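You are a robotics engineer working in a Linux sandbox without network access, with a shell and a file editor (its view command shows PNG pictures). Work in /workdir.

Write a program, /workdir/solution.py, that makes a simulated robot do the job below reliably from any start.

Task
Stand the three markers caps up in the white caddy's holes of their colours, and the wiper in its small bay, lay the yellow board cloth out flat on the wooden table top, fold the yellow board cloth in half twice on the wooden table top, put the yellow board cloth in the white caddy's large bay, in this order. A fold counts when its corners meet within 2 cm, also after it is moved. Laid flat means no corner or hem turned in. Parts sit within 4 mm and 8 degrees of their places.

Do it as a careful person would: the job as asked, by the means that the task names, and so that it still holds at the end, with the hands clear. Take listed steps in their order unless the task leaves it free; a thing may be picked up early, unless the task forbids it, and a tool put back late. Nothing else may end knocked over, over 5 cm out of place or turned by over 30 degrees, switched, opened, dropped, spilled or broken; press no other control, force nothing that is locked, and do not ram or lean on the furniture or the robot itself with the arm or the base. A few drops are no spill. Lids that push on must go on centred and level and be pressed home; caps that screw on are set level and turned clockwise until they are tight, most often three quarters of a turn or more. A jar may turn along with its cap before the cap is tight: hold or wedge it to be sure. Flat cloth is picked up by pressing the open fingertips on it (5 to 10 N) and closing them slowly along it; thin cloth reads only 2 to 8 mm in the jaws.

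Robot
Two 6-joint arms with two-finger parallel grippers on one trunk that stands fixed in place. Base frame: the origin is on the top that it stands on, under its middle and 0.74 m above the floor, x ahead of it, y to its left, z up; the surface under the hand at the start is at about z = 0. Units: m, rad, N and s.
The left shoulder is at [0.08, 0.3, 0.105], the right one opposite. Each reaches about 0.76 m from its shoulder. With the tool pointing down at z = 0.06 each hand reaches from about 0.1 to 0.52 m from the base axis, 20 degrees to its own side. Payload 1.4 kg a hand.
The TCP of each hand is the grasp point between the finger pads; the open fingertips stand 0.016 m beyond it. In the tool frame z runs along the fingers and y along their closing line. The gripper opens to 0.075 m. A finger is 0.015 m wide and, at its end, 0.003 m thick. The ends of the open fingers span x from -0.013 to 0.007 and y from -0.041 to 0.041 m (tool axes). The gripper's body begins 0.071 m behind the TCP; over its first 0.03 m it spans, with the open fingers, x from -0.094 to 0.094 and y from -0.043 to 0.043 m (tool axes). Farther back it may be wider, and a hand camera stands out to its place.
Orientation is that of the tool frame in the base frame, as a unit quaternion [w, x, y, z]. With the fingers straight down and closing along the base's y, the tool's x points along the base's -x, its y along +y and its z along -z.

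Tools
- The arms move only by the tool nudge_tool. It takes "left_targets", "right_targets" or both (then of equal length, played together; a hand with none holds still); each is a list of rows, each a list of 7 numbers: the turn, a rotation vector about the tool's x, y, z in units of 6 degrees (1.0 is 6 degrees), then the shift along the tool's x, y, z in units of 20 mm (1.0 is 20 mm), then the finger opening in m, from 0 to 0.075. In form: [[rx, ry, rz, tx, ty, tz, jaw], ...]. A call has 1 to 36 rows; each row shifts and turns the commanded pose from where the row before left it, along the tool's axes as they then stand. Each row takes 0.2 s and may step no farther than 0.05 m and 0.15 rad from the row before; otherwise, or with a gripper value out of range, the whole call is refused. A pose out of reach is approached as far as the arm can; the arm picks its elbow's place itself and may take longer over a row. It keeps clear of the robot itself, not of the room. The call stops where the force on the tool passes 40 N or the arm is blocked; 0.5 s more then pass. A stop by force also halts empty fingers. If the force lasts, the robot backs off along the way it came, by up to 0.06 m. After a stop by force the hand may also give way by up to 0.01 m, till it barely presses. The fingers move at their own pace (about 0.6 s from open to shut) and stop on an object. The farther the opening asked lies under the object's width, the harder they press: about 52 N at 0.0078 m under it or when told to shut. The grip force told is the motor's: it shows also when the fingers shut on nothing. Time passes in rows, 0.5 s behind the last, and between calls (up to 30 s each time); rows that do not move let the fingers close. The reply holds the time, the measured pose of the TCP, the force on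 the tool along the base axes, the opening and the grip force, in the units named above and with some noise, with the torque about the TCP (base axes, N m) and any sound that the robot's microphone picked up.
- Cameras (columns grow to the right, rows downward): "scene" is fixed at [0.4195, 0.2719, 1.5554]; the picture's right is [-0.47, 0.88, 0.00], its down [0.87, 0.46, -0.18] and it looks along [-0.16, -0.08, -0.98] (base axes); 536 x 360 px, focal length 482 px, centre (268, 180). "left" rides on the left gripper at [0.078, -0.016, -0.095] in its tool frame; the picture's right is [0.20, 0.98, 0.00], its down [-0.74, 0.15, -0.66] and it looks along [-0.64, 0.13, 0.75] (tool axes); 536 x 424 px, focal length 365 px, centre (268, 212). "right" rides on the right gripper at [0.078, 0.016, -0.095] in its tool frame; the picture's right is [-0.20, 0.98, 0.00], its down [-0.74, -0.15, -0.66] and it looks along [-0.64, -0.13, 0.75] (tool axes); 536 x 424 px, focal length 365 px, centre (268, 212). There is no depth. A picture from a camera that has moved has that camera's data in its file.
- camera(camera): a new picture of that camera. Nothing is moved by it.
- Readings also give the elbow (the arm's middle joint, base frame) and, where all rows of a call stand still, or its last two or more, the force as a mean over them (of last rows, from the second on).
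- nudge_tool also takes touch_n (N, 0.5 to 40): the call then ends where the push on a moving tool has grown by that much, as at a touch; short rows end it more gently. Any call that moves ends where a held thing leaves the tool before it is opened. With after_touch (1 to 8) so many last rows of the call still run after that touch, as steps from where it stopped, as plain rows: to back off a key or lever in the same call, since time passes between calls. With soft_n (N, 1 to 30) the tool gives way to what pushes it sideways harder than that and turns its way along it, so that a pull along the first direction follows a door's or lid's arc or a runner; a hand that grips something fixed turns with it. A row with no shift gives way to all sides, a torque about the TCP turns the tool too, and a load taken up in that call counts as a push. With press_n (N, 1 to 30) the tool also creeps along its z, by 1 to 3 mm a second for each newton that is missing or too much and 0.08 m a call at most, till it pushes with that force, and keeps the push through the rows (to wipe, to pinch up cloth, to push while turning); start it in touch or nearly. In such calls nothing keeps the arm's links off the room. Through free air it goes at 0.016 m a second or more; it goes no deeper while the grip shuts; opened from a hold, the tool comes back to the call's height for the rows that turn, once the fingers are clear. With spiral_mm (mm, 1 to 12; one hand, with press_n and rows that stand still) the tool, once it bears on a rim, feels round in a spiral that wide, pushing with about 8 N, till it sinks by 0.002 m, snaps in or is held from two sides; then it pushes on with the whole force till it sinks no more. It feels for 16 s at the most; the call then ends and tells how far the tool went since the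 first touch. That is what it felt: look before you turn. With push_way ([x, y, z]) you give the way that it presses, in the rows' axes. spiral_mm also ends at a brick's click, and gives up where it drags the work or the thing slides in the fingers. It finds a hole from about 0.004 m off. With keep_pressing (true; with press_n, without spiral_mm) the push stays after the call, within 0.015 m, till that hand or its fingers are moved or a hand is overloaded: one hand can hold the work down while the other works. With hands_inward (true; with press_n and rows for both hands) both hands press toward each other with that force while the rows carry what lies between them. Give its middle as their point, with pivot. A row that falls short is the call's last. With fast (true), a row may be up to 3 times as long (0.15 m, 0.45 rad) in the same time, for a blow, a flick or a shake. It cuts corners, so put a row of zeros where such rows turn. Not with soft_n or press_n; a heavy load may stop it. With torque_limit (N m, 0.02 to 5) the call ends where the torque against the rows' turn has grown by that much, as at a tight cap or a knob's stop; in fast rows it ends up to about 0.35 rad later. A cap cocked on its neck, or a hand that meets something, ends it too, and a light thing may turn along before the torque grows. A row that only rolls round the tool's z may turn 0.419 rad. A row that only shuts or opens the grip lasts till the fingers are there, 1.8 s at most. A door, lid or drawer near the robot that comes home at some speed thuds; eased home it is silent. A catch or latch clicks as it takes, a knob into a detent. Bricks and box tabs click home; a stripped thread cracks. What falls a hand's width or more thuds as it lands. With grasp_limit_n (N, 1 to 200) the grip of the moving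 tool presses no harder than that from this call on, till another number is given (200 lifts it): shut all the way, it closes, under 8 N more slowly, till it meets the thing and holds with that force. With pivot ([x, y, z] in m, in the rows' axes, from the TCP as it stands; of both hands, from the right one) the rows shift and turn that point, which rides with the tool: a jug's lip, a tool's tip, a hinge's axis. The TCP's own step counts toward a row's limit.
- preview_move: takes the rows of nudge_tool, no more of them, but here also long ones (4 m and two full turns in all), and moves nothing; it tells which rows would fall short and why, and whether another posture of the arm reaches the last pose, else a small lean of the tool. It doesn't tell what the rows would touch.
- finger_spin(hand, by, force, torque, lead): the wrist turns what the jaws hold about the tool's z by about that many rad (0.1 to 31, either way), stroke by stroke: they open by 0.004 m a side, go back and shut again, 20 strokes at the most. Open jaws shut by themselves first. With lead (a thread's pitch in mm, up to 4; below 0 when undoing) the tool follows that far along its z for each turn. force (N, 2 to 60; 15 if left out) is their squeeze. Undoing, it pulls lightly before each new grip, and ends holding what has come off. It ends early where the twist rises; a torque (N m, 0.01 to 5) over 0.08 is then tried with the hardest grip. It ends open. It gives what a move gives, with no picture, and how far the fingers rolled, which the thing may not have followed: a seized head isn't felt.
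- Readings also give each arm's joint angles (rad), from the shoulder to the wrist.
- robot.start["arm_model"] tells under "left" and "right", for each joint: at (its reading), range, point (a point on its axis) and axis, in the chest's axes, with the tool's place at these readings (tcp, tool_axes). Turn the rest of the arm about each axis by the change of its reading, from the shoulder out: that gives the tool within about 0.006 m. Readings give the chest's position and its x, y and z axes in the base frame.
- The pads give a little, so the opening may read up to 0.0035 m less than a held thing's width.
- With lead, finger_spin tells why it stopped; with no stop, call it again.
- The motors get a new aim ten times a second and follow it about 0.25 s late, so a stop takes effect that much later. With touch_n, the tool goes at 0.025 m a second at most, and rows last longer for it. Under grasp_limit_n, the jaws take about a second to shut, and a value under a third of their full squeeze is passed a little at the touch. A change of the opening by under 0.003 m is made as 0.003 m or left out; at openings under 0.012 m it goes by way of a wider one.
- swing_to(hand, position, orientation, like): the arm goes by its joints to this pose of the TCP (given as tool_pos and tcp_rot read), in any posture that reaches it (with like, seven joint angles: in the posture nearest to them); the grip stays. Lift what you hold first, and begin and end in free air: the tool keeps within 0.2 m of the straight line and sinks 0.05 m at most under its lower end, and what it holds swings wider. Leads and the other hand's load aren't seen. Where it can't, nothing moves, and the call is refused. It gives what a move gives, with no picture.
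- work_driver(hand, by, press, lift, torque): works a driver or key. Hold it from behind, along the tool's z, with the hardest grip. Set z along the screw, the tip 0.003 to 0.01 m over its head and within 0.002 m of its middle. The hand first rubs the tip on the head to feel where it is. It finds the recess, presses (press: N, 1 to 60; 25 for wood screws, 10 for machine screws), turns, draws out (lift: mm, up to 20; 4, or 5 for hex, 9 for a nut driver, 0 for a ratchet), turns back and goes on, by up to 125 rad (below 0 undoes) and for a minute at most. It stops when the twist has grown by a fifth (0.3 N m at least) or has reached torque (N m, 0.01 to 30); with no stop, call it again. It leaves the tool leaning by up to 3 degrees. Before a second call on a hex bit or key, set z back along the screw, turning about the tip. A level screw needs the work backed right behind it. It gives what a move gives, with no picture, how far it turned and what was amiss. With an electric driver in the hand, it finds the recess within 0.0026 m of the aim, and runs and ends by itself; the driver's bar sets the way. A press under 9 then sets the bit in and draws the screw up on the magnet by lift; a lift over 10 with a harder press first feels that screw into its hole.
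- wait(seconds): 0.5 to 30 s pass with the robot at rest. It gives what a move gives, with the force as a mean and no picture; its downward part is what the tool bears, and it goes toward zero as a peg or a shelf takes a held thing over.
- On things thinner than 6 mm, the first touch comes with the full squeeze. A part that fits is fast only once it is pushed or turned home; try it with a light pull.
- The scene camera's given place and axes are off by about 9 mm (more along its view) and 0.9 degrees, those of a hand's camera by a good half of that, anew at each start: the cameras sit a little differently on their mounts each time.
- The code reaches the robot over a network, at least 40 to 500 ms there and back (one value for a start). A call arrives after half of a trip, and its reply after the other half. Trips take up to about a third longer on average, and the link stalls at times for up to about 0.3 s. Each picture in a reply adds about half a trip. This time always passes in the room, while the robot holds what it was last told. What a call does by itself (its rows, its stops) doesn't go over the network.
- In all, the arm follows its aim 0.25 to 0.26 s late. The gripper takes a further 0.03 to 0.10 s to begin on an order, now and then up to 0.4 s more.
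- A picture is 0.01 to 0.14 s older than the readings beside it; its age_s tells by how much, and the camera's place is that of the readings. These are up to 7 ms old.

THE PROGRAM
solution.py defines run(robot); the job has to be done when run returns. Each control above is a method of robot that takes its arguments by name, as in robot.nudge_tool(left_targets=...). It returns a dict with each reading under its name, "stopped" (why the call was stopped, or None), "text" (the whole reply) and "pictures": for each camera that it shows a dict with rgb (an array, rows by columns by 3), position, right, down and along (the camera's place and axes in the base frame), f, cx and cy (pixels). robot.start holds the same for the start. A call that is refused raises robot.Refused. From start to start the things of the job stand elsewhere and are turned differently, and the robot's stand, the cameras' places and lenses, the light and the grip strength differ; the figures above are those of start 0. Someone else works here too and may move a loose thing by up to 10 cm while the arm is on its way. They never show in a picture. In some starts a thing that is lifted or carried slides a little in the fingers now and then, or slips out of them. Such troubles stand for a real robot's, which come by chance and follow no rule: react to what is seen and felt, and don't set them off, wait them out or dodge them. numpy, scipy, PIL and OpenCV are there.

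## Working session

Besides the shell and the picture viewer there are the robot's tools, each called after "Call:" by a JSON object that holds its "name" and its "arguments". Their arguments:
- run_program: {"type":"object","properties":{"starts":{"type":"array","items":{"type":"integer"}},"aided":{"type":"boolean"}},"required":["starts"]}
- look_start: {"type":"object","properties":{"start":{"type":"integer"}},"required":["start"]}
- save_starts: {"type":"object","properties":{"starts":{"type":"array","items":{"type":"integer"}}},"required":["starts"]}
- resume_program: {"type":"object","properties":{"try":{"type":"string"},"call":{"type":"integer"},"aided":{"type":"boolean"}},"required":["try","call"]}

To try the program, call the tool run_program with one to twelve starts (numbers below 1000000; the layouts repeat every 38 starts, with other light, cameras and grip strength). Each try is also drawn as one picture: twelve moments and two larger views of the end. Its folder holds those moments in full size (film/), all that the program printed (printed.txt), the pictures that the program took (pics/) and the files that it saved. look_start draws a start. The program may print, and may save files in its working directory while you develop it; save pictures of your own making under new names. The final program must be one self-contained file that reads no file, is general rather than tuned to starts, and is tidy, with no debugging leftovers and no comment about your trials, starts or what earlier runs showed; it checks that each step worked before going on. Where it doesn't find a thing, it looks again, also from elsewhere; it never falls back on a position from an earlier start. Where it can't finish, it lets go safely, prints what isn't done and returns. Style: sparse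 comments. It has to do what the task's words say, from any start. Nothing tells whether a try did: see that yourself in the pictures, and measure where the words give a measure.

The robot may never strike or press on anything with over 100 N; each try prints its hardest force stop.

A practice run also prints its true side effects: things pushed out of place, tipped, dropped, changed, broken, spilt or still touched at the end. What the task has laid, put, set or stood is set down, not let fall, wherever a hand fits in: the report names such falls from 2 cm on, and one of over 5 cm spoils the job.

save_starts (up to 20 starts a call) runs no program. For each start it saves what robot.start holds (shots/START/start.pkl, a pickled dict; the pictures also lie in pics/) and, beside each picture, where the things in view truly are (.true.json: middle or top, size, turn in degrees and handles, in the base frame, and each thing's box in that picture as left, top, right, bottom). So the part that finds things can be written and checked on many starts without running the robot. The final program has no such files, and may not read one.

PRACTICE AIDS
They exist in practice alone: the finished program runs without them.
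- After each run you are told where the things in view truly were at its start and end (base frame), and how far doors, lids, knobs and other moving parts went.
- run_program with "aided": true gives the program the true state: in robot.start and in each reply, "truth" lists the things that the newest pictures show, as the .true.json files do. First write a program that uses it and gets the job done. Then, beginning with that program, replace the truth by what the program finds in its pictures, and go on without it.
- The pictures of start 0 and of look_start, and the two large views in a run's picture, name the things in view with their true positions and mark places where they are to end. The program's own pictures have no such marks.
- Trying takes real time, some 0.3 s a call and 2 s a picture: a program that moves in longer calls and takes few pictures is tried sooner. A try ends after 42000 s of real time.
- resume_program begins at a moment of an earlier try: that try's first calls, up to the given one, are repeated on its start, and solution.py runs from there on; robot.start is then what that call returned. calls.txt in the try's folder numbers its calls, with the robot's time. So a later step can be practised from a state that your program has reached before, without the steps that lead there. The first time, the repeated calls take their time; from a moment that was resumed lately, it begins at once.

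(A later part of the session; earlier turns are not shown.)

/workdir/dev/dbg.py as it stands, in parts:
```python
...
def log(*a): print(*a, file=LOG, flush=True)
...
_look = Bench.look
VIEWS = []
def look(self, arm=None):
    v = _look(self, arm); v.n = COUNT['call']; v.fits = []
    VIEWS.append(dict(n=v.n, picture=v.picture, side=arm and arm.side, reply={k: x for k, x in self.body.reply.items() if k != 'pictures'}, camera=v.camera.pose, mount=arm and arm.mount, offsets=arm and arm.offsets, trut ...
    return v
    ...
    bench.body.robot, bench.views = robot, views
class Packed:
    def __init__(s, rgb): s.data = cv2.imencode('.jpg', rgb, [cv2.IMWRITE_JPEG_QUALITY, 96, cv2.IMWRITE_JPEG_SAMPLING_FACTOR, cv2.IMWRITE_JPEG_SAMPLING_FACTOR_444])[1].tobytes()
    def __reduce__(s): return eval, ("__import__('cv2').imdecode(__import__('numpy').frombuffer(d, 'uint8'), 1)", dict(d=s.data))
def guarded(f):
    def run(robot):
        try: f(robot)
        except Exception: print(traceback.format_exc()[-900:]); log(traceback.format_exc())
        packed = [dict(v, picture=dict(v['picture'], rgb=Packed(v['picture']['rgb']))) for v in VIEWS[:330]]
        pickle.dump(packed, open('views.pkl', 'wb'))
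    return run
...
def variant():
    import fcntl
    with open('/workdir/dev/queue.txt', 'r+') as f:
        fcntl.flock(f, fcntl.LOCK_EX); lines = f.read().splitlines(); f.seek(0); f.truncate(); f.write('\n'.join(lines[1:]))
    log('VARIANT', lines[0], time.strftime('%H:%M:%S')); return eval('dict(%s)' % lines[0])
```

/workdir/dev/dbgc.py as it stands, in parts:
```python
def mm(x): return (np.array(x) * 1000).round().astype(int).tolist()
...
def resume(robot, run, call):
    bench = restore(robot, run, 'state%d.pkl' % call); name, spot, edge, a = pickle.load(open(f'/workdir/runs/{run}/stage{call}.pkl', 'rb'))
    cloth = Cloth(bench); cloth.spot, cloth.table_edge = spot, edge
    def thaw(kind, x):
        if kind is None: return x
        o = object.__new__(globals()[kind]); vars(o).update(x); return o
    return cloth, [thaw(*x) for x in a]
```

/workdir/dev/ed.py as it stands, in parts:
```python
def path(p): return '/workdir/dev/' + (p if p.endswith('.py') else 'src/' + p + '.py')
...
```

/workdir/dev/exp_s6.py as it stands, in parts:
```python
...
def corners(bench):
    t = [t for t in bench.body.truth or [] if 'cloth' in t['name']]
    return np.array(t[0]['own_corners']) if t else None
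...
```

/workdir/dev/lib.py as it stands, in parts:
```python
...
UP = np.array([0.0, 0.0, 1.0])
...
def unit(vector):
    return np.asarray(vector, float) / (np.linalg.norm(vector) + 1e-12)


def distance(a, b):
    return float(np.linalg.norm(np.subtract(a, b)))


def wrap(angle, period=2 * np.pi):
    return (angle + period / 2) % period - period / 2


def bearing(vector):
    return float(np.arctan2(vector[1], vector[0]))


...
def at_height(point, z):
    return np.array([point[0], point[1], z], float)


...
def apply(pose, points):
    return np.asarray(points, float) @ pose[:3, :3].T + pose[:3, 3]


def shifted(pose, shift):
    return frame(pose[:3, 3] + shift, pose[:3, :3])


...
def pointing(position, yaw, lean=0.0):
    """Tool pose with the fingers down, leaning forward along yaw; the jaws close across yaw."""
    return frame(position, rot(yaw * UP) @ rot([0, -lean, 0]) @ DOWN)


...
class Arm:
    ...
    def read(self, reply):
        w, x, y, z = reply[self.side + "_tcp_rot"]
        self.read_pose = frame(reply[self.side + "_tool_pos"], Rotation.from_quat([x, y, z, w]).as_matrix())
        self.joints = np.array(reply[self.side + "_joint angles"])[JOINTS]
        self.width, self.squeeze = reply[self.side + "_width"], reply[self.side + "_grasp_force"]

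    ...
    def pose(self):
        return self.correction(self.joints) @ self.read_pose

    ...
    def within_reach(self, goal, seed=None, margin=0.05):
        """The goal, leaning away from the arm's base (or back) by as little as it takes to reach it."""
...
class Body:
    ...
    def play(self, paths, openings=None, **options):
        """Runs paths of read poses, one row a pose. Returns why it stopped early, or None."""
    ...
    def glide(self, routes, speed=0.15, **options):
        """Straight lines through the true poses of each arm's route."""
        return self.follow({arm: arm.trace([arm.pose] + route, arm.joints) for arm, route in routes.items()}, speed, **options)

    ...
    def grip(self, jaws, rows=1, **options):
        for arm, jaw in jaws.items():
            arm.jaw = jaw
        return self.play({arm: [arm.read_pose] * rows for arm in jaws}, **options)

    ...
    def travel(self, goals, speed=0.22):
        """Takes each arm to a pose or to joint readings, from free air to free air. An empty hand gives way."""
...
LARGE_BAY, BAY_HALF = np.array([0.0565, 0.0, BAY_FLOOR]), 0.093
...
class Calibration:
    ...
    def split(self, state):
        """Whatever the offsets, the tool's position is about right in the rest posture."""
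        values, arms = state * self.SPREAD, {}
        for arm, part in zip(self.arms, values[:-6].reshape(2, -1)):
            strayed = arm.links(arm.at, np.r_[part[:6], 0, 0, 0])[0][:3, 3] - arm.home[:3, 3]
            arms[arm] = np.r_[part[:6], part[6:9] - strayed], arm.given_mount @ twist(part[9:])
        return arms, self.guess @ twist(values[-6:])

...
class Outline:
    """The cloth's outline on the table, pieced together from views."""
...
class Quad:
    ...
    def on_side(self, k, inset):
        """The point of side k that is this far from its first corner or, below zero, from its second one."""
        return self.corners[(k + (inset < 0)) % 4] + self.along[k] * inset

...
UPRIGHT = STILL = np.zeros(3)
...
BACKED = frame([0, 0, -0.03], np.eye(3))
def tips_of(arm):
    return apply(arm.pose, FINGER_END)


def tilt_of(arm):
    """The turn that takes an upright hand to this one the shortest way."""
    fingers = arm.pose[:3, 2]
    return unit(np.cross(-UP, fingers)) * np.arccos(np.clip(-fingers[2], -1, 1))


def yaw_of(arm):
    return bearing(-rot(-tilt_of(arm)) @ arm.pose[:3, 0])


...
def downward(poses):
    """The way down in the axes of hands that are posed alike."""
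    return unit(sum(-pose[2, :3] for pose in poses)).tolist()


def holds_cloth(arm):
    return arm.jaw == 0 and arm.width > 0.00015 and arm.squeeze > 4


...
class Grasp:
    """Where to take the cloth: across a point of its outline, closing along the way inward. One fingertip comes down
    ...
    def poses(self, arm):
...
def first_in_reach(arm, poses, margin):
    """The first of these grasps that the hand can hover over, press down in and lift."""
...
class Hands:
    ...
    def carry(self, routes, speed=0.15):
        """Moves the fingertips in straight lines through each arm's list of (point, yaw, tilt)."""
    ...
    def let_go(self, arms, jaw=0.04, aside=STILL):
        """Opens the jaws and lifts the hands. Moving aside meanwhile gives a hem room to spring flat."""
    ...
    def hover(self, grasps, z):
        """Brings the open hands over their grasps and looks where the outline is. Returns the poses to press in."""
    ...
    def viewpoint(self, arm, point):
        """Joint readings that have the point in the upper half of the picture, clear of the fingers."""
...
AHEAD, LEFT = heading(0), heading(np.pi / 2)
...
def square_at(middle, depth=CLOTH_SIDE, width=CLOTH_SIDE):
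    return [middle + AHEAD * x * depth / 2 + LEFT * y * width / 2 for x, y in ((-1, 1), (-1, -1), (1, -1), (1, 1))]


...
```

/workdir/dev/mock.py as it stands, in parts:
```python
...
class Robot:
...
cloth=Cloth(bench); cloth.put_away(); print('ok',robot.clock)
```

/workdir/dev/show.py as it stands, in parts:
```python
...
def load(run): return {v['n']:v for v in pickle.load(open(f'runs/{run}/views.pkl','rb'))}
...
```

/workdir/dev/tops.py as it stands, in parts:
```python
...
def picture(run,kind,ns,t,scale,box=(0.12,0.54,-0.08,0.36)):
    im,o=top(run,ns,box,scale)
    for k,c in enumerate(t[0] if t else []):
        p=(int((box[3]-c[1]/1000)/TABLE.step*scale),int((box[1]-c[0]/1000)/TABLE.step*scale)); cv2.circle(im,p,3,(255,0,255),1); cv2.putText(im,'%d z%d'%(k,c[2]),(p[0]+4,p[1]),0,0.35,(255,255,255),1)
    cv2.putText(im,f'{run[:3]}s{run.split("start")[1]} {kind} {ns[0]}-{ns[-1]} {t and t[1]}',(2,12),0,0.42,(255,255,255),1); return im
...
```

```bash
cd /workdir; python3 - <<'E'
s=open('dev/dbg.py').read()
cls=s[s.index('class Packed:'):s.index('def guarded')]
s=s.replace(cls,'')
s=s.replace("VIEWS = []\n","VIEWS = []\n"+cls)
s=s.replace("VIEWS.append(dict(n=v.n, picture=v.picture,","VIEWS.append(dict(n=v.n, picture=dict(v.picture, rgb=Packed(v.picture['rgb'])),")
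s=s.replace("""        packed = [dict(v, picture=dict(v['picture'], rgb=Packed(v['picture']['rgb']))) for v in VIEWS[:330]]
        pickle.dump(packed, open('views.pkl', 'wb'))""","        pickle.dump(VIEWS[:500], open('views.pkl', 'wb'))")
open('dev/dbg.py','w').write(s)
E
grep -n "class View" -A42 dev/src/c_vision.py; cat dev/pics.py dev/tops.py dev/mock.py dev/build.sh; du -sh runs/062_start93; ls runs/062_start93 | head -30
```

```text
23:class View:
24-    """A picture, the pose that it was taken from, and its colours relative to white."""
25-
26-    def __init__(self, picture, arm=None, cast=None):
27-        self.picture, self.arm = picture, arm
28-        self.grey = cv2.GaussianBlur(picture["rgb"].astype(np.float32), (0, 0), 0.6)
29-        self.log = np.log(self.grey + 4) - np.float32(0 if cast is None else cast)
30-        self.clear = np.ones(self.grey.shape[:2], np.float32)
31-        self.measured = given_pose(picture) if arm is None else None
32-        if arm is not None:
33-            self.joints, self.width = arm.joints, arm.width
34-            self.read_pose = given_pose(picture) @ inverse(arm.given_mount)
35-            self.mask_fingers()
36-
37-    def mask_fingers(self):
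38-        fingers = np.zeros(self.clear.shape, np.uint8)
39-        for sign in (-1, 1):
40-            for face in FINGER_FACES:
41-                outline = self.tool_camera.project(finger_points(face, self.width, sign))
42-                cv2.fillPoly(fingers, [np.round(outline).astype(np.int32)], 1)
43-        fingers[int(self.tool_camera.project([0.022, 0.0, -0.071])[1]):] = 1
44-        self.clear = np.float32(1 - cv2.dilate(fingers, np.ones((7, 7), np.uint8)))
45-
46-    def hide(self, points, radius):
47-        """Marks as out of sight what lies behind balls around these points."""
48-        camera = self.camera
49-        for point in points:
50-            depth = (point - camera.position) @ camera.pose[:3, 2]
51-            if depth > radius + 0.005:
52-                cv2.circle(self.clear, np.round(camera.project(point)).astype(int).tolist(), int(radius * camera.f / depth), 0, -1)
53-
54-    def without(self, colour):
55-        """This view with all that has the colour marked as out of sight."""
56-        view = copy(self)
57-        view.clear = self.clear * (cv2.dilate(self.likeness(colour), np.ones((9, 9), np.uint8)) < 0.5)
58-        return view
59-
60-    @property
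61-    def tool_camera(self):
62-        return Camera(self.arm.mount, self.picture)
63-
64-    @property
65-    def camera(self):
import sys; sys.path.insert(0,'dev'); from show import *
ims=[]
for a in sys.argv[2:]:
    r,ns=a.split(':'); import glob; run=sorted(glob.glob(f'runs/{r}*'))[0][5:]; Vs=load(run)
    for n in map(int,ns.split(',')): ims.append(draw(Vs[n],float(sys.argv[1])))
tile(ims,width=1620)
# tops.py run scale [first last]: top views of each "measured"/"tip" moment, true corners marked
import sys,re,glob; sys.path.insert(0,'dev'); from show import *; import show
def moments(run):
    ns=[]; out=[]
    for l in open(f'runs/{run}/log.txt'):
        m=re.match(r'(\d+) camera (left|right)',l)
        if m: ns.append(int(m[1]))
        if l.startswith('==') or 'sight' in l or 'TRUTH closed' in l: ns=[]
        m=re.match(r'\s*TRUTH (measured|tip) (.*)',l)
        if m and ns: out.append((m[1],ns,eval(m[2]))); ns=[]
    return out
def picture(run,kind,ns,t,scale,box=(0.12,0.54,-0.08,0.36)):
    im,o=top(run,ns,box,scale)
    for k,c in enumerate(t[0] if t else []):
        p=(int((box[3]-c[1]/1000)/TABLE.step*scale),int((box[1]-c[0]/1000)/TABLE.step*scale)); cv2.circle(im,p,3,(255,0,255),1); cv2.putText(im,'%d z%d'%(k,c[2]),(p[0]+4,p[1]),0,0.35,(255,255,255),1)
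    cv2.putText(im,f'{run[:3]}s{run.split("start")[1]} {kind} {ns[0]}-{ns[-1]} {t and t[1]}',(2,12),0,0.42,(255,255,255),1); return im
if __name__=='__main__':
    scale=float(sys.argv[1]); ims=[]
    import functools; show.load=functools.lru_cache(1)(show.load)
    for a in sys.argv[2:]:
        r,*rng=a.split(':'); run=sorted(glob.glob(f'runs/{r}*'))[0][5:]; lo,hi=map(int,rng[0].split('-')) if rng else (0,9999)
        ims+=[picture(run,k,ns,t,scale) for k,ns,t in moments(run) if lo<=ns[-1]<=hi and (len(rng)<2 or k[0]==rng[1])]
    tile(ims,width=2000)
# mock robot: kinematics + a drawn yellow polygon; smoke-tests solution.py (debug build). usage: python3 dev/mock.py
import sys,pickle,os,numpy as np; os.makedirs('/tmp/mock',exist_ok=True); os.chdir('/tmp/mock'); sys.path.insert(0,'/workdir')
import solution as M; from solution import *
START=pickle.load(open('/workdir/runs/058_start47/start.pkl','rb'))
class Robot:
    class Refused(Exception): pass
    def __init__(s):
        s.start=START; s.arms={n:Arm(n,START) for n in ('left','right')}; s.clock=1.; s.poly=np.array(square_at(np.array([.335,.11,0]))); s.corners=s.poly.copy(); s.hang=None
    def reply(s):
        r=dict(clock=s.clock,stopped=None,text='',truth=[dict(name='cloth',own_corners=s.corners.tolist(),lies_open=1,top_z=0)])
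        for n,a in s.arms.items():
            q=Rotation.from_matrix(a.read_pose[:3,:3]).as_quat(); r.update({n+'_tool_pos':a.read_pose[:3,3].tolist(),n+'_tcp_rot':[q[3],*q[:3]],n+'_joint angles':np.insert(a.joints,2,0).tolist(),n+'_width':max(a.jaw,.002),n+'_grasp_force':30*(a.jaw==0),n+'_wrist_force':[0,0,0]})
        return r
    def preview_move(s,**k): return dict(text='ok')
    def wait(s,**k): return s.reply()
    def nudge_tool(s,**k):
        for n,a in s.arms.items():
            P=a.read_pose
            for row in k.get(n+'_targets',[]):
                row=np.array(row); assert np.linalg.norm(row[3:6])*.02<=.0501 and np.linalg.norm(row[:3])*rad(6)<=.1501 and 0<=row[6]<=.075,row
                P=P@twist(np.r_[row[:3]*rad(6),row[3:6]*.02]); q=a.solve(P,a.joints,margin=-.05)
                if q is None: print('no IK',n,P[:3,3])
                else: a.joints=q
                a.jaw=row[6]; s.clock+=.2/len([x for x in k if 'targets' in x])
            a.read_pose=a.forward(a.joints)
        s.clock+=.7; return s.reply()
    def camera(s,camera):
        p=dict(START['pictures'][camera]); P=given_pose(p) if camera=='scene' else s.arms[camera].read_pose@s.arms[camera].given_mount
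        p.update(position=P[:3,3],right=P[:3,0],down=P[:3,1],along=P[:3,2]); cam=Camera(P,p)
        pts=cam.on_plane(np.dstack(np.indices(p['rgb'].shape[:2])[::-1]),0.002); img=np.zeros(p['rgb'].shape,np.uint8); img[:]=(178,150,109)
        img[pts[...,0]>.5]=(90,90,95); inside=np.ones(img.shape[:2],bool)
        for a,b in zip(s.poly,np.roll(s.poly,-1,0)): inside&=(pts-a)@np.cross(UP,b-a)>0
        img[inside]=(226,200,85); p['rgb']=img; s.clock+=.3
        return dict(s.reply(),pictures={camera:p})
robot=Robot(); bench=Bench(robot); bench.casts={n:np.zeros(3) for n in ('left','right','scene')}; bench.caddy=flat_frame(.303,.665,0); bench.hole_colours=COLOURS
Bench.caddy_in=lambda s,v:None
def then(name,poly,corners):
    f=getattr(Cloth,name)
    def g(s,*a):
        r=f(s,*a); robot.poly=np.array(poly); robot.corners=np.array(corners,float); print(name,'done at',int(robot.clock)); return r
    setattr(Cloth,name,g)
c=np.array([.335,.11,0]); A=square_at(c)
then('fold_once',square_at(c+AHEAD*.074,.148),[A[3]+[.012,.004,.002],A[2]+[-.01,0,.002],A[2],A[3]])
then('fold_again',square_at(c+AHEAD*.074-LEFT*.074,.148,.148),[A[2]]*4)
then('stow',square_at(np.array([.36,.665,0]),.148,.148),[[.43,.6,0]]*4)
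if hasattr(Outline,'cover'): Outline.cover=(lambda f: lambda s,*a: f(s,*a)*0)(Outline.cover)
M.PASSES=7; M.CAP=1400
cloth=Cloth(bench); cloth.put_away(); print('ok',robot.clock)
#!/bin/bash
cd /workdir
cat dev/src/*.py > dev/lib.py
if [ -n "$1" ]; then cat dev/lib.py "${@/#/dev/}" > solution.py; else cp dev/lib.py solution.py; fi
python3 -m py_compile solution.py
156M	runs/062_start93
calls.txt
film
film.png
log.txt
pics
printed.txt
solution.py
stage1001.pkl
stage1018.pkl
stage104.pkl
stage1041.pkl
stage1065.pkl
stage1066.pkl
stage112.pkl
stage121.pkl
stage127.pkl
stage139.pkl
stage173.pkl
stage192.pkl
stage208.pkl
stage222.pkl
stage242.pkl
stage27.pkl
stage287.pkl
stage324.pkl
stage34.pkl
stage368.pkl
stage430.pkl
stage443.pkl
stage492.pkl
```

```bash
cd /workdir; cat > dev/exp_w2.py <<'E'
from itertools import combinations
ORDER = {'062_start93': [0, 3, 1, 2]}
def report(bench, tag, V, look=True):
    if look: bench.look(bench.left)
    t = [t for t in bench.body.truth or [] if 'cloth' in t['name']]
    if not t: return print(tag, 'unseen')
    C = np.array(t[0]['own_corners']) * 1000
    if 'order' not in V: V['order'] = np.argsort(C[:, 2])
    FR, NR, NL, FL = C[V['order']]; f = lambda v: '%4d%4d%3d' % tuple(v)
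    line = '%-7s %d FR%s|NR%s NL%s FL%s max %d top %d' % (tag, COUNT['call'], f(FR), f(NR - FR), f(NL - FR), f(FL - FR), max(distance(a, b) for a, b in combinations(C, 2)), t[0]['top_z'] * 1000)
    log('REPORT', line); OUT.append(line)
OUT = []
def experiment(robot):
    V = dict(run='062_start93', call=324, side=3, at=0.5, depth=45, gap=10, rise=2, press=8, follow=0, along=False, rows=1, jaw=30, shut=0, low=0.018, end=0.062, top=0.06); V.update(variant())
    cloth, (packet,) = resume(robot, V['run'], V['call']); hands, body, bench, arm = cloth.hands, cloth.body, cloth.bench, cloth.left
    k = V['side']; depth, gap = V['depth'] / 1000, V['gap'] / 1000; tilt = np.arcsin(V['rise'] / 1000 / (depth + gap))
    point, inward = (packet.corners[0], unit(packet.inward[0] + packet.inward[3])) if k == 'apex' else (packet.on_side(k, packet.lengths[k] * V['at']), packet.inward[k])
    if V['along']:
        grasp = Grasp(point + inward * V['along'] / 1000 - packet.along[k] * depth / 2, packet.along[k], depth, 0, 0)
        arm.jaw = grasp.jaw; pose = first_in_reach(arm, grasp.poses(arm), 0.04); body.travel({arm: pose @ BACKED})
    else:
        grasp = Grasp(point, inward, depth, gap, tilt); pose = hands.hover({arm: grasp}, 0.006)[arm]
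    report(bench, 'before', V, V['along'])
    body.glide({arm: [shifted(pose, 0.01 * UP), shifted(pose, -0.003 * UP)]}, 0.07)
    press = dict(press_n=V['press'], push_way=downward([pose]))
    body.grip({arm: arm.jaw}, 3, **press); report(bench, 'pressed', V); OUT.pop(); OUT.append('z %.1f tilt %.1f' % (tips_of(arm)[2] * 1000, np.degrees(np.arcsin(arm.pose[2, 1]))))
    n = V['rows']; shares = np.arange(1, n + 1) / n; shut = V['shut'] / 1000 / arm.jaw
    stopped = body.play({arm: [shifted(arm.read_pose, grasp.inward * share * V['follow'] / 1000) for share in shares]}, np.r_[1 - 0.8 * shares[:-1], shut], **press)
    for _ in range(3): stopped = stopped and body.grip({arm: V['shut'] / 1000}, 2, **press)
    report(bench, 'shut', V); OUT[-1] += ' w%.1f' % (arm.width * 1000)
    body.play({arm: [shifted(arm.read_pose, height * UP) for height in (0.012, 0.024, 0.034)]})
    if not V['shut'] and not holds_cloth(arm): return
    bay, across = apply(bench.caddy, LARGE_BAY * [1, 1, 0]), bench.caddy[:3, 1]; way = across * np.sign(across[1])
    turn = wrap(bearing(way) - bearing(-packet.inward[3 if k == 'apex' else k])); yaw = yaw_of(arm) + turn
    first = (tips_of(arm) + 0.03 * UP - 0.02 * inward, yaw_of(arm), UPRIGHT)
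    aside = -0.065 * AHEAD * (k == 'apex')
    hands.carry({arm: [first] + [(bay + aside + way * s + z * UP, yaw, UPRIGHT) for s, z in ((-0.25, 0.04), (-0.13, V['top']), (-0.03, V['top']))]})
    hands.carry({arm: [(bay + aside + way * s + z * UP, yaw, UPRIGHT) for s, z in ((V['end'] - 0.022, 0.04), (V['end'], V['low']))]}, 0.08)
    report(bench, 'lowered', V)
    if V.get('spread'):
        body.glide({arm: [shifted(arm.pose, -(V['low'] - 0.004) * UP)]}, 0.05)
        body.play({arm: [arm.read_pose] * 2}, press_n=2); body.grip({arm: V['spread'] / 1000}, 2, press_n=2)
        body.play({arm: [shifted(arm.read_pose, height * UP) for height in (0.015, 0.03, 0.05)]})
    else: hands.let_go([arm], V['jaw'] / 1000)
    body.travel({arm: hands.viewpoint(arm, bay)}); report(bench, 'end', V)
    log('OUT', V, *OUT, sep='\n')
def outer(robot):
    try: experiment(robot)
    finally: print(*OUT, sep='\n')
run = guarded(outer)
E
dev/build.sh dbg.py dbgc.py exp_w2.py
cat > dev/queue.txt <<'E'
depth=50, gap=10, rise=2, press=10, end=0.045
E
python3 - <<'E'
import sys; sys.path.insert(0,'/workdir'); import os; os.makedirs('/tmp/m2',exist_ok=True)
src=open('/workdir/dev/mock.py').read().split("robot=Robot()")[0]
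exec(src)
import pickle
robot=Robot(); S_=pickle.load(open('/workdir/runs/062_start93/state324.pkl','rb'))
START=pickle.load(open('/workdir/runs/062_start93/start.pkl','rb')); robot=Robot()
for n in ('left','right'): robot.arms[n].joints=S_['arms'][n]['joints']; robot.arms[n].read_pose=S_['arms'][n]['read_pose']
robot.poly=np.array(square_at(np.array([.39,.055,0]),.148,.148)); robot.corners=np.array([[.46,0,.001*k] for k in range(4)])
M.Outline.edge=lambda s,p,*a:p
M.run(robot)
E
echo 'depth=50, gap=10, rise=2, press=10, end=0.045' > dev/queue.txt
```

```text
before  327 FR 460   0  0|NR   0   0  1 NL   0   0  2 FL   0   0  3 max 3 top 0
z -2.0 tilt -1.9
shut    332 FR 460   0  0|NR   0   0  1 NL   0   0  2 FL   0   0  3 max 3 top 0 w2.0
lowered 336 FR 460   0  0|NR   0   0  1 NL   0   0  2 FL   0   0  3 max 3 top 0
end     340 FR 460   0  0|NR   0   0  1 NL   0   0  2 FL   0   0  3 max 3 top 0
Traceback (most recent call last):
  File "/workdir/solution.py", line 2063, in run
    try: f(robot)
         ~^^^^^^^
  File "/workdir/solution.py", line 2197, in outer
    try: experiment(robot)
         ~~~~~~~~~~^^^^^^^
  File "/workdir/solution.py", line 2195, in experiment
    log('OUT', V, *OUT, sep='\n')
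    ~~~^^^^^^^^^^^^^^^^^^^^^^^^^^
TypeError: log() got an unexpected keyword argument 'sep'
```

```bash
cd /workdir; sed -i "s/log('OUT', V, \*OUT, sep='\\\\n')/log('OUT', V)/" dev/exp_w2.py; grep -n "log('OUT'" dev/exp_w2.py; dev/build.sh dbg.py dbgc.py exp_w2.py
cat > dev/queue.txt <<'E'
depth=50, gap=10, rise=2, press=10, end=0.045
depth=64, gap=10, rise=0, press=15, end=0.04
depth=25, gap=11, rise=0, press=12, end=0.058
depth=70, gap=-10, rise=0, press=10, end=0.035
E
```

```text
46:    log('OUT', V)
```

Call:
{"name": "resume_program", "arguments": {"try": "062_start93", "call": 327, "aided": true}}

```text
start 93: the program ran to its end; ended at 485 s after 16 calls; force stops 0; side effects: none; picture: runs/063_start93/film.png
truly, at the start (base frame, m): red board marker middle [0.368, 0.292, 0.01], turned 93.0 degrees; green board marker middle [0.416, 0.364, 0.01], turned 91.0 degrees; blue board marker middle [0.379, 0.43, 0.01], turned 102.0 degrees; orange board wiper middle [0.362, 0.52, 0.015], turned -167.0 degrees; yellow board cloth middle [0.189, 0.436, 0.018], its own corners [[0.189, 0.353, 0.001], [0.083, 0.466, 0.002], [0.147, 0.486, 0.019], [0.291, 0.414, 0.001]], 29% lying open; wooden table top top [0.151, 0.035, 0.0], turned 90.0 degrees; white caddy's large bay top [0.36, 0.665, 0.005], turned 90.0 degrees; blue t-shirt middle [0.267, -0.162, 0.025], its own corners (two of the hem, then the upper outer ends) [[0.353, -0.161, 0.002], [0.269, -0.129, 0.014], [0.29, -0.261, 0.001], [0.283, -0.088, 0.001]], the middle of its top edge [0.201, -0.249, 0.003], 19% lying open; folded blue t-shirt middle [0.315, -0.532, 0.031], turned 91.0 degrees; folded blue t-shirt middle [0.307, -0.537, 0.01], turned 89.0 degrees; white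 caddy middle [0.303, 0.665, 0.025], turned 90.0 degrees
truly, at the end (base frame, m): red board marker middle [0.171, 0.605, 0.072], turned 0.0 degrees; green board marker middle [0.171, 0.666, 0.072], turned -3.0 degrees; blue board marker middle [0.17, 0.726, 0.072], turned -2.0 degrees; orange board wiper middle [0.228, 0.666, 0.02], turned -90.0 degrees; yellow board cloth middle [0.369, 0.669, 0.01], its own corners [[0.444, 0.607, 0.009], [0.443, 0.602, 0.006], [0.446, 0.617, 0.019], [0.444, 0.603, 0.018]], 25% lying open; wooden table top top [0.151, 0.035, 0.0], turned 90.0 degrees; white caddy's large bay top [0.359, 0.665, 0.005], turned 90.0 degrees; white caddy middle [0.302, 0.665, 0.025], turned 90.0 degrees; blue t-shirt middle [0.267, -0.162, 0.025], its own corners (two of the hem, then the upper outer ends) [[0.353, -0.161, 0.002], [0.269, -0.129, 0.014], [0.29, -0.261, 0.001], [0.283, -0.088, 0.001]], the middle of its top edge [0.201, -0.249, 0.003], 19% lying open; folded blue t-shirt middle [0.315, -0.532, 0.031], turned 91.0 degrees; folded blue t-shirt middle [0.307, -0.537, 0.01], turned 89.0 degrees
before  327 FR 459 -19  1|NR   2   5  2 NL   3   0  9 FL   3   6 13 max 14 top 14
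z 1.0 tilt -2.7
shut    332 FR 458  -9  1|NR   1   4  2 NL   1  -1 10 FL   4  12 12 max 17 top 31 w4.5
lowered 336 FR 443 602  6|NR   1   5  2 NL   1   2 13 FL   3  15 14 max 20 top 45
end     340 FR 443 602  6|NR   1   5  3 NL   1   1 12 FL   3  15 13 max 20 top 31
```

```bash
cd /workdir; cat dev/queue.txt; ls runs | tail -3; cat runs/063_start93/printed.txt; grep -c . runs/063_start93/log.txt
```

```text
depth=64, gap=10, rise=0, press=15, end=0.04
depth=25, gap=11, rise=0, press=12, end=0.058
depth=70, gap=-10, rise=0, press=10, end=0.035062_start92
062_start93
063_start93
before  327 FR 459 -19  1|NR   2   5  2 NL   3   0  9 FL   3   6 13 max 14 top 14
z 1.0 tilt -2.7
shut    332 FR 458  -9  1|NR   1   4  2 NL   1  -1 10 FL   4  12 12 max 17 top 31 w4.5
lowered 336 FR 443 602  6|NR   1   5  2 NL   1   2 13 FL   3  15 14 max 20 top 45
end     340 FR 443 602  6|NR   1   5  3 NL   1   1 12 FL   3  15 13 max 20 top 31
25
```

Call:
{"name": "resume_program", "arguments": {"try": "062_start93", "call": 327, "aided": true}}

```text
start 93: the program ran to its end; ended at 482 s after 16 calls; force stops 0; side effects: none; picture: runs/064_start93/film.png
truly, at the start (base frame, m): red board marker middle [0.368, 0.292, 0.01], turned 93.0 degrees; green board marker middle [0.416, 0.364, 0.01], turned 91.0 degrees; blue board marker middle [0.379, 0.43, 0.01], turned 102.0 degrees; orange board wiper middle [0.362, 0.52, 0.015], turned -167.0 degrees; yellow board cloth middle [0.189, 0.436, 0.018], its own corners [[0.189, 0.353, 0.001], [0.083, 0.466, 0.002], [0.147, 0.486, 0.019], [0.291, 0.414, 0.001]], 29% lying open; wooden table top top [0.151, 0.035, 0.0], turned 90.0 degrees; white caddy's large bay top [0.36, 0.665, 0.005], turned 90.0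 degrees; blue t-shirt middle [0.267, -0.162, 0.025], its own corners (two of the hem, then the upper outer ends) [[0.353, -0.161, 0.002], [0.269, -0.129, 0.014], [0.29, -0.261, 0.001], [0.283, -0.088, 0.001]], the middle of its top edge [0.201, -0.249, 0.003], 19% lying open; folded blue t-shirt middle [0.315, -0.532, 0.031], turned 91.0 degrees; folded blue t-shirt middle [0.307, -0.537, 0.01], turned 89.0 degrees; white caddy middle [0.303, 0.665, 0.025], turned 90.0 degrees
truly, at the end (base frame, m): red board marker middle [0.171, 0.605, 0.072], turned 0.0 degrees; green board marker middle [0.171, 0.666, 0.072], turned -3.0 degrees; blue board marker middle [0.17, 0.726, 0.072], turned -2.0 degrees; orange board wiper middle [0.228, 0.666, 0.02], turned -90.0 degrees; yellow board cloth middle [0.362, 0.673, 0.011], its own corners [[0.433, 0.61, 0.009], [0.422, 0.584, 0.006], [0.443, 0.627, 0.018], [0.433, 0.607, 0.018]], 27% lying open; wooden table top top [0.151, 0.035, 0.0], turned 90.0 degrees; white caddy's large bay top [0.359, 0.665, 0.005], turned 90.0 degrees; white caddy middle [0.302, 0.665, 0.025], turned 90.0 degrees; blue t-shirt middle [0.267, -0.162, 0.025], its own corners (two of the hem, then the upper outer ends) [[0.353, -0.161, 0.002], [0.269, -0.129, 0.014], [0.29, -0.261, 0.001], [0.283, -0.088, 0.001]], the middle of its top edge [0.201, -0.249, 0.003], 19% lying open; folded blue t-shirt middle [0.315, -0.532, 0.031], turned 91.0 degrees; folded blue t-shirt middle [0.307, -0.537, 0.01], turned 89.0 degrees
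before  327 FR 459 -19  1|NR   2   5  2 NL   3   0  9 FL   3   6 13 max 14 top 14
z 1.1 tilt -1.2
shut    332 FR 461  -3  1|NR   1   3  2 NL   1  -2 10 FL   4  10 12 max 16 top 36 w6.6
lowered 336 FR 422 584  6|NR  11  26  3 NL  11  24 12 FL  21  44 11 max 49 top 56
end     340 FR 422 584  6|NR  11  26  3 NL  11  23 12 FL  21  43 12 max 49 top 32
```

Call:
{"name": "resume_program", "arguments": {"try": "062_start93", "call": 327, "aided": true}}

```text
start 93: the program ran to its end; ended at 481 s after 16 calls; force stops 0; side effects: none; picture: runs/065_start93/film.png
truly, at the start (base frame, m): red board marker middle [0.368, 0.292, 0.01], turned 93.0 degrees; green board marker middle [0.416, 0.364, 0.01], turned 91.0 degrees; blue board marker middle [0.379, 0.43, 0.01], turned 102.0 degrees; orange board wiper middle [0.362, 0.52, 0.015], turned -167.0 degrees; yellow board cloth middle [0.189, 0.436, 0.018], its own corners [[0.189, 0.353, 0.001], [0.083, 0.466, 0.002], [0.147, 0.486, 0.019], [0.291, 0.414, 0.001]], 29% lying open; wooden table top top [0.151, 0.035, 0.0], turned 90.0 degrees; white caddy's large bay top [0.36, 0.665, 0.005], turned 90.0 degrees; blue t-shirt middle [0.267, -0.162, 0.025], its own corners (two of the hem, then the upper outer ends) [[0.353, -0.161, 0.002], [0.269, -0.129, 0.014], [0.29, -0.261, 0.001], [0.283, -0.088, 0.001]], the middle of its top edge [0.201, -0.249, 0.003], 19% lying open; folded blue t-shirt middle [0.315, -0.532, 0.031], turned 91.0 degrees; folded blue t-shirt middle [0.307, -0.537, 0.01], turned 89.0 degrees; white caddy middle [0.303, 0.665, 0.025], turned 90.0 degrees
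truly, at the end (base frame, m): red board marker middle [0.171, 0.605, 0.072], turned 0.0 degrees; green board marker middle [0.171, 0.666, 0.072], turned -3.0 degrees; blue board marker middle [0.17, 0.726, 0.072], turned -2.0 degrees; orange board wiper middle [0.228, 0.666, 0.02], turned -90.0 degrees; yellow board cloth middle [0.367, 0.668, 0.009], its own corners [[0.437, 0.598, 0.009], [0.437, 0.595, 0.006], [0.444, 0.614, 0.017], [0.436, 0.596, 0.018]], 25% lying open; wooden table top top [0.151, 0.035, 0.0], turned 90.0 degrees; white caddy's large bay top [0.359, 0.665, 0.005], turned 90.0 degrees; white caddy middle [0.302, 0.665, 0.025], turned 90.0 degrees; blue t-shirt middle [0.267, -0.162, 0.025], its own corners (two of the hem, then the upper outer ends) [[0.353, -0.161, 0.002], [0.269, -0.129, 0.014], [0.29, -0.261, 0.001], [0.283, -0.088, 0.001]], the middle of its top edge [0.201, -0.249, 0.003], 19% lying open; folded blue t-shirt middle [0.315, -0.532, 0.031], turned 91.0 degrees; folded blue t-shirt middle [0.307, -0.537, 0.01], turned 89.0 degrees
before  327 FR 459 -19  1|NR   2   5  2 NL   3   0  9 FL   3   6 13 max 14 top 14
z 1.8 tilt -0.6
shut    332 FR 459 -17  1|NR   2   4  3 NL   1  -1 10 FL   5  14 12 max 19 top 25 w2.7
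lowered 336 FR 437 595  6|NR   0   3  3 NL  -1   1 12 FL   7  19 11 max 23 top 35
end     340 FR 437 595  6|NR   0   3  3 NL  -1   1 12 FL   7  19 11 max 23 top 25
```

Call:
{"name": "resume_program", "arguments": {"try": "062_start93", "call": 327, "aided": true}}

```text
start 93: the program ran to its end; ended at 481 s after 16 calls; force stops 0; side effects: none; picture: runs/066_start93/film.png
truly, at the start (base frame, m): red board marker middle [0.368, 0.292, 0.01], turned 93.0 degrees; green board marker middle [0.416, 0.364, 0.01], turned 91.0 degrees; blue board marker middle [0.379, 0.43, 0.01], turned 102.0 degrees; orange board wiper middle [0.362, 0.52, 0.015], turned -167.0 degrees; yellow board cloth middle [0.189, 0.436, 0.018], its own corners [[0.189, 0.353, 0.001], [0.083, 0.466, 0.002], [0.147, 0.486, 0.019], [0.291, 0.414, 0.001]], 29% lying open; wooden table top top [0.151, 0.035, 0.0], turned 90.0 degrees; white caddy's large bay top [0.36, 0.665, 0.005], turned 90.0 degrees; blue t-shirt middle [0.267, -0.162, 0.025], its own corners (two of the hem, then the upper outer ends) [[0.353, -0.161, 0.002], [0.269, -0.129, 0.014], [0.29, -0.261, 0.001], [0.283, -0.088, 0.001]], the middle of its top edge [0.201, -0.249, 0.003], 19% lying open; folded blue t-shirt middle [0.315, -0.532, 0.031], turned 91.0 degrees; folded blue t-shirt middle [0.307, -0.537, 0.01], turned 89.0 degrees; white caddy middle [0.303, 0.665, 0.025], turned 90.0 degrees
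truly, at the end (base frame, m): red board marker middle [0.171, 0.605, 0.072], turned 0.0 degrees; green board marker middle [0.171, 0.666, 0.072], turned -3.0 degrees; blue board marker middle [0.17, 0.726, 0.072], turned -2.0 degrees; orange board wiper middle [0.228, 0.666, 0.02], turned -90.0 degrees; yellow board cloth middle [0.362, 0.633, 0.015], its own corners [[0.424, 0.572, 0.043], [0.424, 0.565, 0.04], [0.442, 0.606, 0.008], [0.418, 0.587, 0.049]], 27% lying open; wooden table top top [0.151, 0.035, 0.0], turned 90.0 degrees; white caddy's large bay top [0.359, 0.665, 0.005], turned 90.0 degrees; white caddy middle [0.302, 0.665, 0.025], turned 90.0 degrees; blue t-shirt middle [0.267, -0.162, 0.025], its own corners (two of the hem, then the upper outer ends) [[0.353, -0.161, 0.002], [0.269, -0.129, 0.014], [0.29, -0.261, 0.001], [0.283, -0.088, 0.001]], the middle of its top edge [0.201, -0.249, 0.003], 19% lying open; folded blue t-shirt middle [0.315, -0.532, 0.031], turned 91.0 degrees; folded blue t-shirt middle [0.307, -0.537, 0.01], turned 89.0 degrees
before  327 FR 459 -19  1|NR   2   5  2 NL   3   0  9 FL   3   6 13 max 14 top 14
z 4.9 tilt -0.4
shut    332 FR 457 -33  1|NR   2   5  2 NL   1   1 15 FL  14  28  8 max 32 top 30 w1.9
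lowered 336 FR 424 563 40|NR   0   6  4 NL  -5  16 12 FL  18  44-31 max 56 top 52
end     340 FR 424 565 40|NR   0   7  3 NL  -6  22  9 FL  18  41-32 max 55 top 49
```

```bash
cd /workdir; python3 dev/pics.py 0.5 063_start93:330,332,336,340 064_start93:330,332,336,340 065_start93:330,332,336,340 066_start93:330,332,336,340; grep -h camera runs/066_start93/log.txt
```

```text
327 camera left
330 camera left
332 camera left
336 camera left
340 camera left
```

View /workdir/view/a.png

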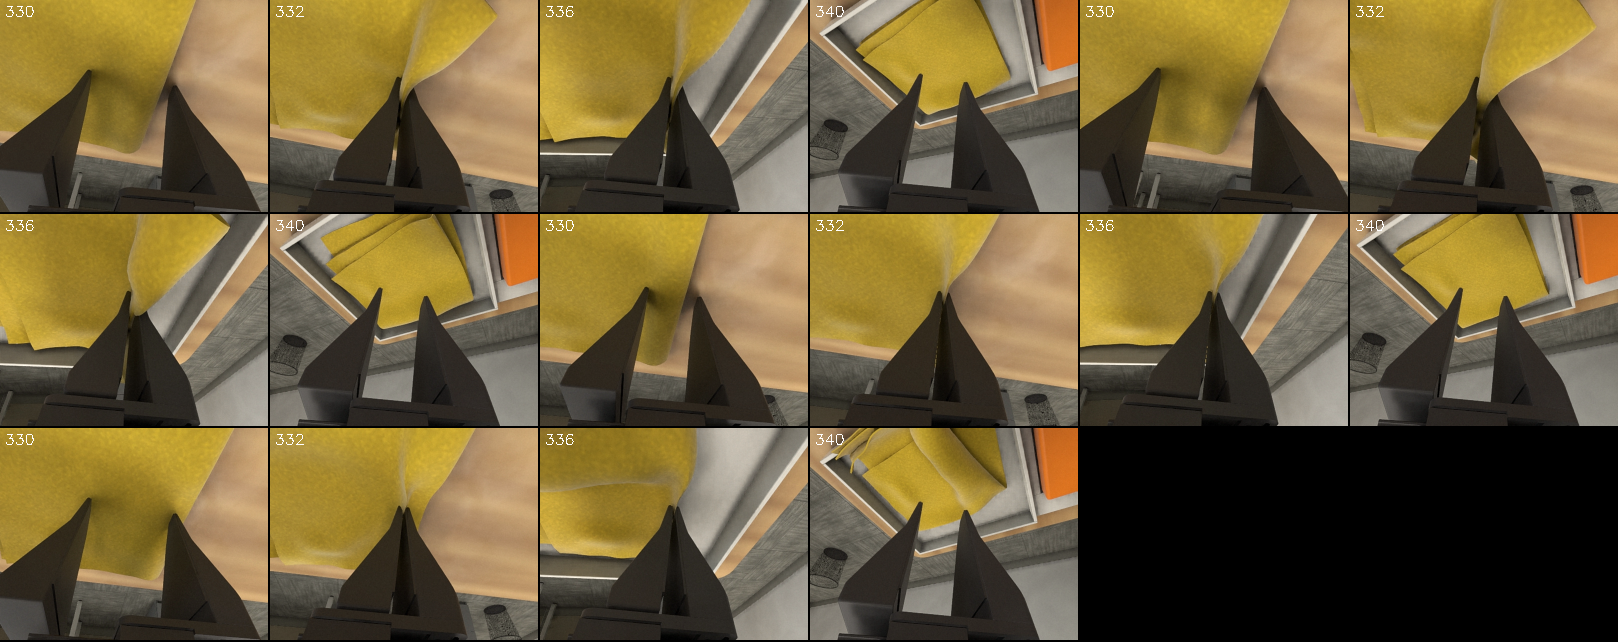

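```bash
cd /workdir; python3 - <<'E'
s=open('dev/exp_w2.py').read()
s=s.replace("    log('OUT', V)\n","""    for op, *a in V.get('ops', []):
        globals()['op_' + op](cloth, V, *a); body.travel({arm: hands.viewpoint(arm, bay)}); report(bench, op, V)
def top_corner(cloth, V):
    return at_height(np.array([t for t in cloth.body.truth if 'cloth' in t['name']][0]['own_corners'])[V['order'][3]], 0)
def push(cloth, p, step, press, z):
    arm, hands, body = cloth.left, cloth.hands, cloth.body; arm.jaw = 0.004
    body.travel({arm: arm.within_reach(pointing(p + 0.075 * UP, bearing(p - arm.base)), margin=0.1)})
    hands.carry({arm: [(at_height(p, z / 1000), yaw_of(arm), tilt_of(arm))]}, 0.06); a = tips_of(arm)
    n = int(np.linalg.norm(step) // 0.006 + 1); path = [shifted(arm.read_pose, step * k / n) for k in [0, 0] + list(range(1, n + 1)) + [n]]
    body.play({arm: path}, **(dict(press_n=press, push_way=downward([arm.pose])) if press else {})); b = tips_of(arm)
    report(cloth.bench, ' pushed', V); OUT[-1] += ' went %s z %.0f' % (mm(b - a)[:2], b[2] * 1000)
    body.play({arm: [shifted(arm.read_pose, height * UP) for height in (0.015, 0.03, 0.05)]})
def op_wall(cloth, V, ix, iy, press, z, ex, ey):
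    c = top_corner(cloth, V); goal = np.array([0.452, 0.572, 0]); step = (goal - c + [(ex or 0) / 1000, -ey / 1000, 0]) * [ex is not None, 1, 0]
    push(cloth, c + [-ix / 1000, iy / 1000, 0], step, press, z)
def op_by(cloth, V, ix, iy, press, z, dx, dy):
    push(cloth, top_corner(cloth, V) + [-ix / 1000, iy / 1000, 0], np.array([dx, dy, 0]) / 1000, press, z)
""")
open('dev/exp_w2.py','w').write(s)
E
dev/build.sh dbg.py dbgc.py exp_w2.py
cat > dev/queue.txt <<'E'
depth=42, gap=10, rise=2, press=10, end=0.048, ops=[('by', 60, 50, 0, 14, 0, -15), ('wall', 60, 28, 1, 13, None, 4), ('wall', 30, 25, 2, 12, 4, 6)]
depth=33, gap=10, rise=0, press=15, end=0.05, ops=[('wall', 30, 28, 0, 13, 4, 4), ('wall', 30, 20, 2, 12, 4, 4), ('by', 75, 75, 2, 12, -15, 15)]
E
```

```text
(no output)
```

Call:
{"name": "resume_program", "arguments": {"try": "062_start93", "call": 327, "aided": true}}

```text
start 93: the program ran to its end; ended at 486 s after 19 calls; force stops 0; side effects: board cloth is still touched; picture: runs/067_start93/film.png
truly, at the start (base frame, m): red board marker middle [0.368, 0.292, 0.01], turned 93.0 degrees; green board marker middle [0.416, 0.364, 0.01], turned 91.0 degrees; blue board marker middle [0.379, 0.43, 0.01], turned 102.0 degrees; orange board wiper middle [0.362, 0.52, 0.015], turned -167.0 degrees; yellow board cloth middle [0.189, 0.436, 0.018], its own corners [[0.189, 0.353, 0.001], [0.083, 0.466, 0.002], [0.147, 0.486, 0.019], [0.291, 0.414, 0.001]], 29% lying open; wooden table top top [0.151, 0.035, 0.0], turned 90.0 degrees; white caddy's large bay top [0.36, 0.665, 0.005], turned 90.0 degrees; blue t-shirt middle [0.267, -0.162, 0.025], its own corners (two of the hem, then the upper outer ends) [[0.353, -0.161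, 0.002], [0.269, -0.129, 0.014], [0.29, -0.261, 0.001], [0.283, -0.088, 0.001]], the middle of its top edge [0.201, -0.249, 0.003], 19% lying open; folded blue t-shirt middle [0.315, -0.532, 0.031], turned 91.0 degrees; folded blue t-shirt middle [0.307, -0.537, 0.01], turned 89.0 degrees; white caddy middle [0.303, 0.665, 0.025], turned 90.0 degrees
truly, at the end (base frame, m): red board marker middle [0.171, 0.605, 0.072], turned 0.0 degrees; green board marker middle [0.171, 0.666, 0.072], turned -3.0 degrees; blue board marker middle [0.17, 0.726, 0.072], turned -2.0 degrees; orange board wiper middle [0.228, 0.666, 0.02], turned -90.0 degrees; yellow board cloth middle [0.368, 0.662, 0.009], its own corners [[0.438, 0.594, 0.009], [0.436, 0.59, 0.006], [0.446, 0.608, 0.019], [0.44, 0.592, 0.018]], 26% lying open; wooden table top top [0.151, 0.035, 0.0], turned 90.0 degrees; white caddy's large bay top [0.359, 0.665, 0.005], turned 90.0 degrees; white caddy middle [0.302, 0.665, 0.025], turned 90.0 degrees; blue t-shirt middle [0.267, -0.162, 0.025], its own corners (two of the hem, then the upper outer ends) [[0.353, -0.161, 0.002], [0.269, -0.129, 0.014], [0.29, -0.261, 0.001], [0.283, -0.088, 0.001]], the middle of its top edge [0.201, -0.249, 0.003], 19% lying open; folded blue t-shirt middle [0.315, -0.532, 0.031], turned 91.0 degrees; folded blue t-shirt middle [0.307, -0.537, 0.01], turned 89.0 degrees
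before  327 FR 459 -19  1|NR   2   5  2 NL   3   0  9 FL   3   6 13 max 14 top 14
z 0.8 tilt -2.9
shut    332 FR 460  -8  1|NR   1   4  2 NL   1   0 11 FL   3  12 13 max 17 top 28 w8.8
lowered 336 FR 438 602  6|NR   2   5  2 NL   4   3 12 FL   9  19 13 max 24 top 50
end     340 FR 438 602  6|NR   2   5  3 NL   4   2 12 FL   9  19 13 max 24 top 25
Traceback (most recent call last):
  File "solution.py", line 2063, in run
    try: f(robot)
         ~^^^^^^^
  File "solution.py", line 2213, in outer
    try: experiment(robot)
         ~~~~~~~~~~^^^^^^^
  File "solution.py", line 2196, in experiment
    globals()['op_' + op](cloth, V, *a); body.travel({arm: hands.viewpoint(arm, bay)}); report(bench, op, V)
    ~~~~~~~~~~~~~~~~~~~~~^^^^^^^^^^^^^^
  File "solution.py", line 2211, in op_by
    push(cloth, top_corner(cloth, V) + [-ix / 1000, iy / 1000, 0], np.array([dx, dy, 0]) / 1000, press, z)
    ~~~~^^^^^^^^^^^^^^^^^^^^^^^^^^^^^^^^^^^^^^^^^^^^^^^^^^^^^^^^^^^^^^^^^^^^^^^^^^^^^^^^^^^^^^^^^^^^^^^^^^
  File "solution.py", line 2205, in push
    report(cloth.bench, ' pushed', V); OUT[-1] += ' went %s z %.0f' % (mm(b - a)[:2], b[2] * 1000)
                                   ^
NameError: name 'V' is not defined
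```

Call:
{"name": "resume_program", "arguments": {"try": "062_start93", "call": 327, "aided": true}}

```text
start 93: the program ran to its end; ended at 488 s after 19 calls; force stops 0; side effects: board cloth is still touched; picture: runs/068_start93/film.png
truly, at the start (base frame, m): red board marker middle [0.368, 0.292, 0.01], turned 93.0 degrees; green board marker middle [0.416, 0.364, 0.01], turned 91.0 degrees; blue board marker middle [0.379, 0.43, 0.01], turned 102.0 degrees; orange board wiper middle [0.362, 0.52, 0.015], turned -167.0 degrees; yellow board cloth middle [0.189, 0.436, 0.018], its own corners [[0.189, 0.353, 0.001], [0.083, 0.466, 0.002], [0.147, 0.486, 0.019], [0.291, 0.414, 0.001]], 29% lying open; wooden table top top [0.151, 0.035, 0.0], turned 90.0 degrees; white caddy's large bay top [0.36, 0.665, 0.005], turned 90.0 degrees; blue t-shirt middle [0.267, -0.162, 0.025], its own corners (two of the hem, then the upper outer ends) [[0.353, -0.161, 0.002], [0.269, -0.129, 0.014], [0.29, -0.261, 0.001], [0.283, -0.088, 0.001]], the middle of its top edge [0.201, -0.249, 0.003], 19% lying open; folded blue t-shirt middle [0.315, -0.532, 0.031], turned 91.0 degrees; folded blue t-shirt middle [0.307, -0.537, 0.01], turned 89.0 degrees; white caddy middle [0.303, 0.665, 0.025], turned 90.0 degrees
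truly, at the end (base frame, m): red board marker middle [0.171, 0.605, 0.072], turned 0.0 degrees; green board marker middle [0.171, 0.666, 0.072], turned -3.0 degrees; blue board marker middle [0.17, 0.726, 0.072], turned -2.0 degrees; orange board wiper middle [0.228, 0.666, 0.02], turned -90.0 degrees; yellow board cloth middle [0.378, 0.629, 0.011], its own corners [[0.437, 0.573, 0.01], [0.439, 0.573, 0.006], [0.454, 0.582, 0.035], [0.414, 0.576, 0.048]], 24% lying open; wooden table top top [0.151, 0.035, 0.0], turned 90.0 degrees; white caddy's large bay top [0.359, 0.665, 0.005], turned 90.0 degrees; blue t-shirt middle [0.267, -0.162, 0.025], its own corners (two of the hem, then the upper outer ends) [[0.353, -0.161, 0.002], [0.269, -0.129, 0.014], [0.29, -0.261, 0.001], [0.283, -0.088, 0.001]], the middle of its top edge [0.201, -0.249, 0.003], 19% lying open; white caddy middle [0.302, 0.665, 0.025], turned 90.0 degrees; folded blue t-shirt middle [0.315, -0.532, 0.031], turned 91.0 degrees; folded blue t-shirt middle [0.307, -0.537, 0.01], turned 89.0 degrees
before  327 FR 459 -19  1|NR   2   5  2 NL   3   0  9 FL   3   6 13 max 14 top 14
z 1.7 tilt -0.7
shut    332 FR 461 -16  1|NR   1   5  2 NL   1   2 15 FL  22  48  1 max 52 top 32 w2.7
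lowered 336 FR 447 591  6|NR   1   3  2 NL   0   3 18 FL  13  43 28 max 52 top 49
end     340 FR 447 591  6|NR   1   3  2 NL   0   3 17 FL  14  42 29 max 52 top 35
Traceback (most recent call last):
  File "solution.py", line 2063, in run
    try: f(robot)
         ~^^^^^^^
  File "solution.py", line 2213, in outer
    try: experiment(robot)
         ~~~~~~~~~~^^^^^^^
  File "solution.py", line 2196, in experiment
    globals()['op_' + op](cloth, V, *a); body.travel({arm: hands.viewpoint(arm, bay)}); report(bench, op, V)
    ~~~~~~~~~~~~~~~~~~~~~^^^^^^^^^^^^^^
  File "solution.py", line 2209, in op_wall
    push(cloth, c + [-ix / 1000, iy / 1000, 0], step, press, z)
    ~~~~^^^^^^^^^^^^^^^^^^^^^^^^^^^^^^^^^^^^^^^^^^^^^^^^^^^^^^^
  File "solution.py", line 2205, in push
    report(cloth.bench, ' pushed', V); OUT[-1] += ' went %s z %.0f' % (mm(b - a)[:2], b[2] * 1000)
                                   ^
NameError: name 'V' is not defined
```

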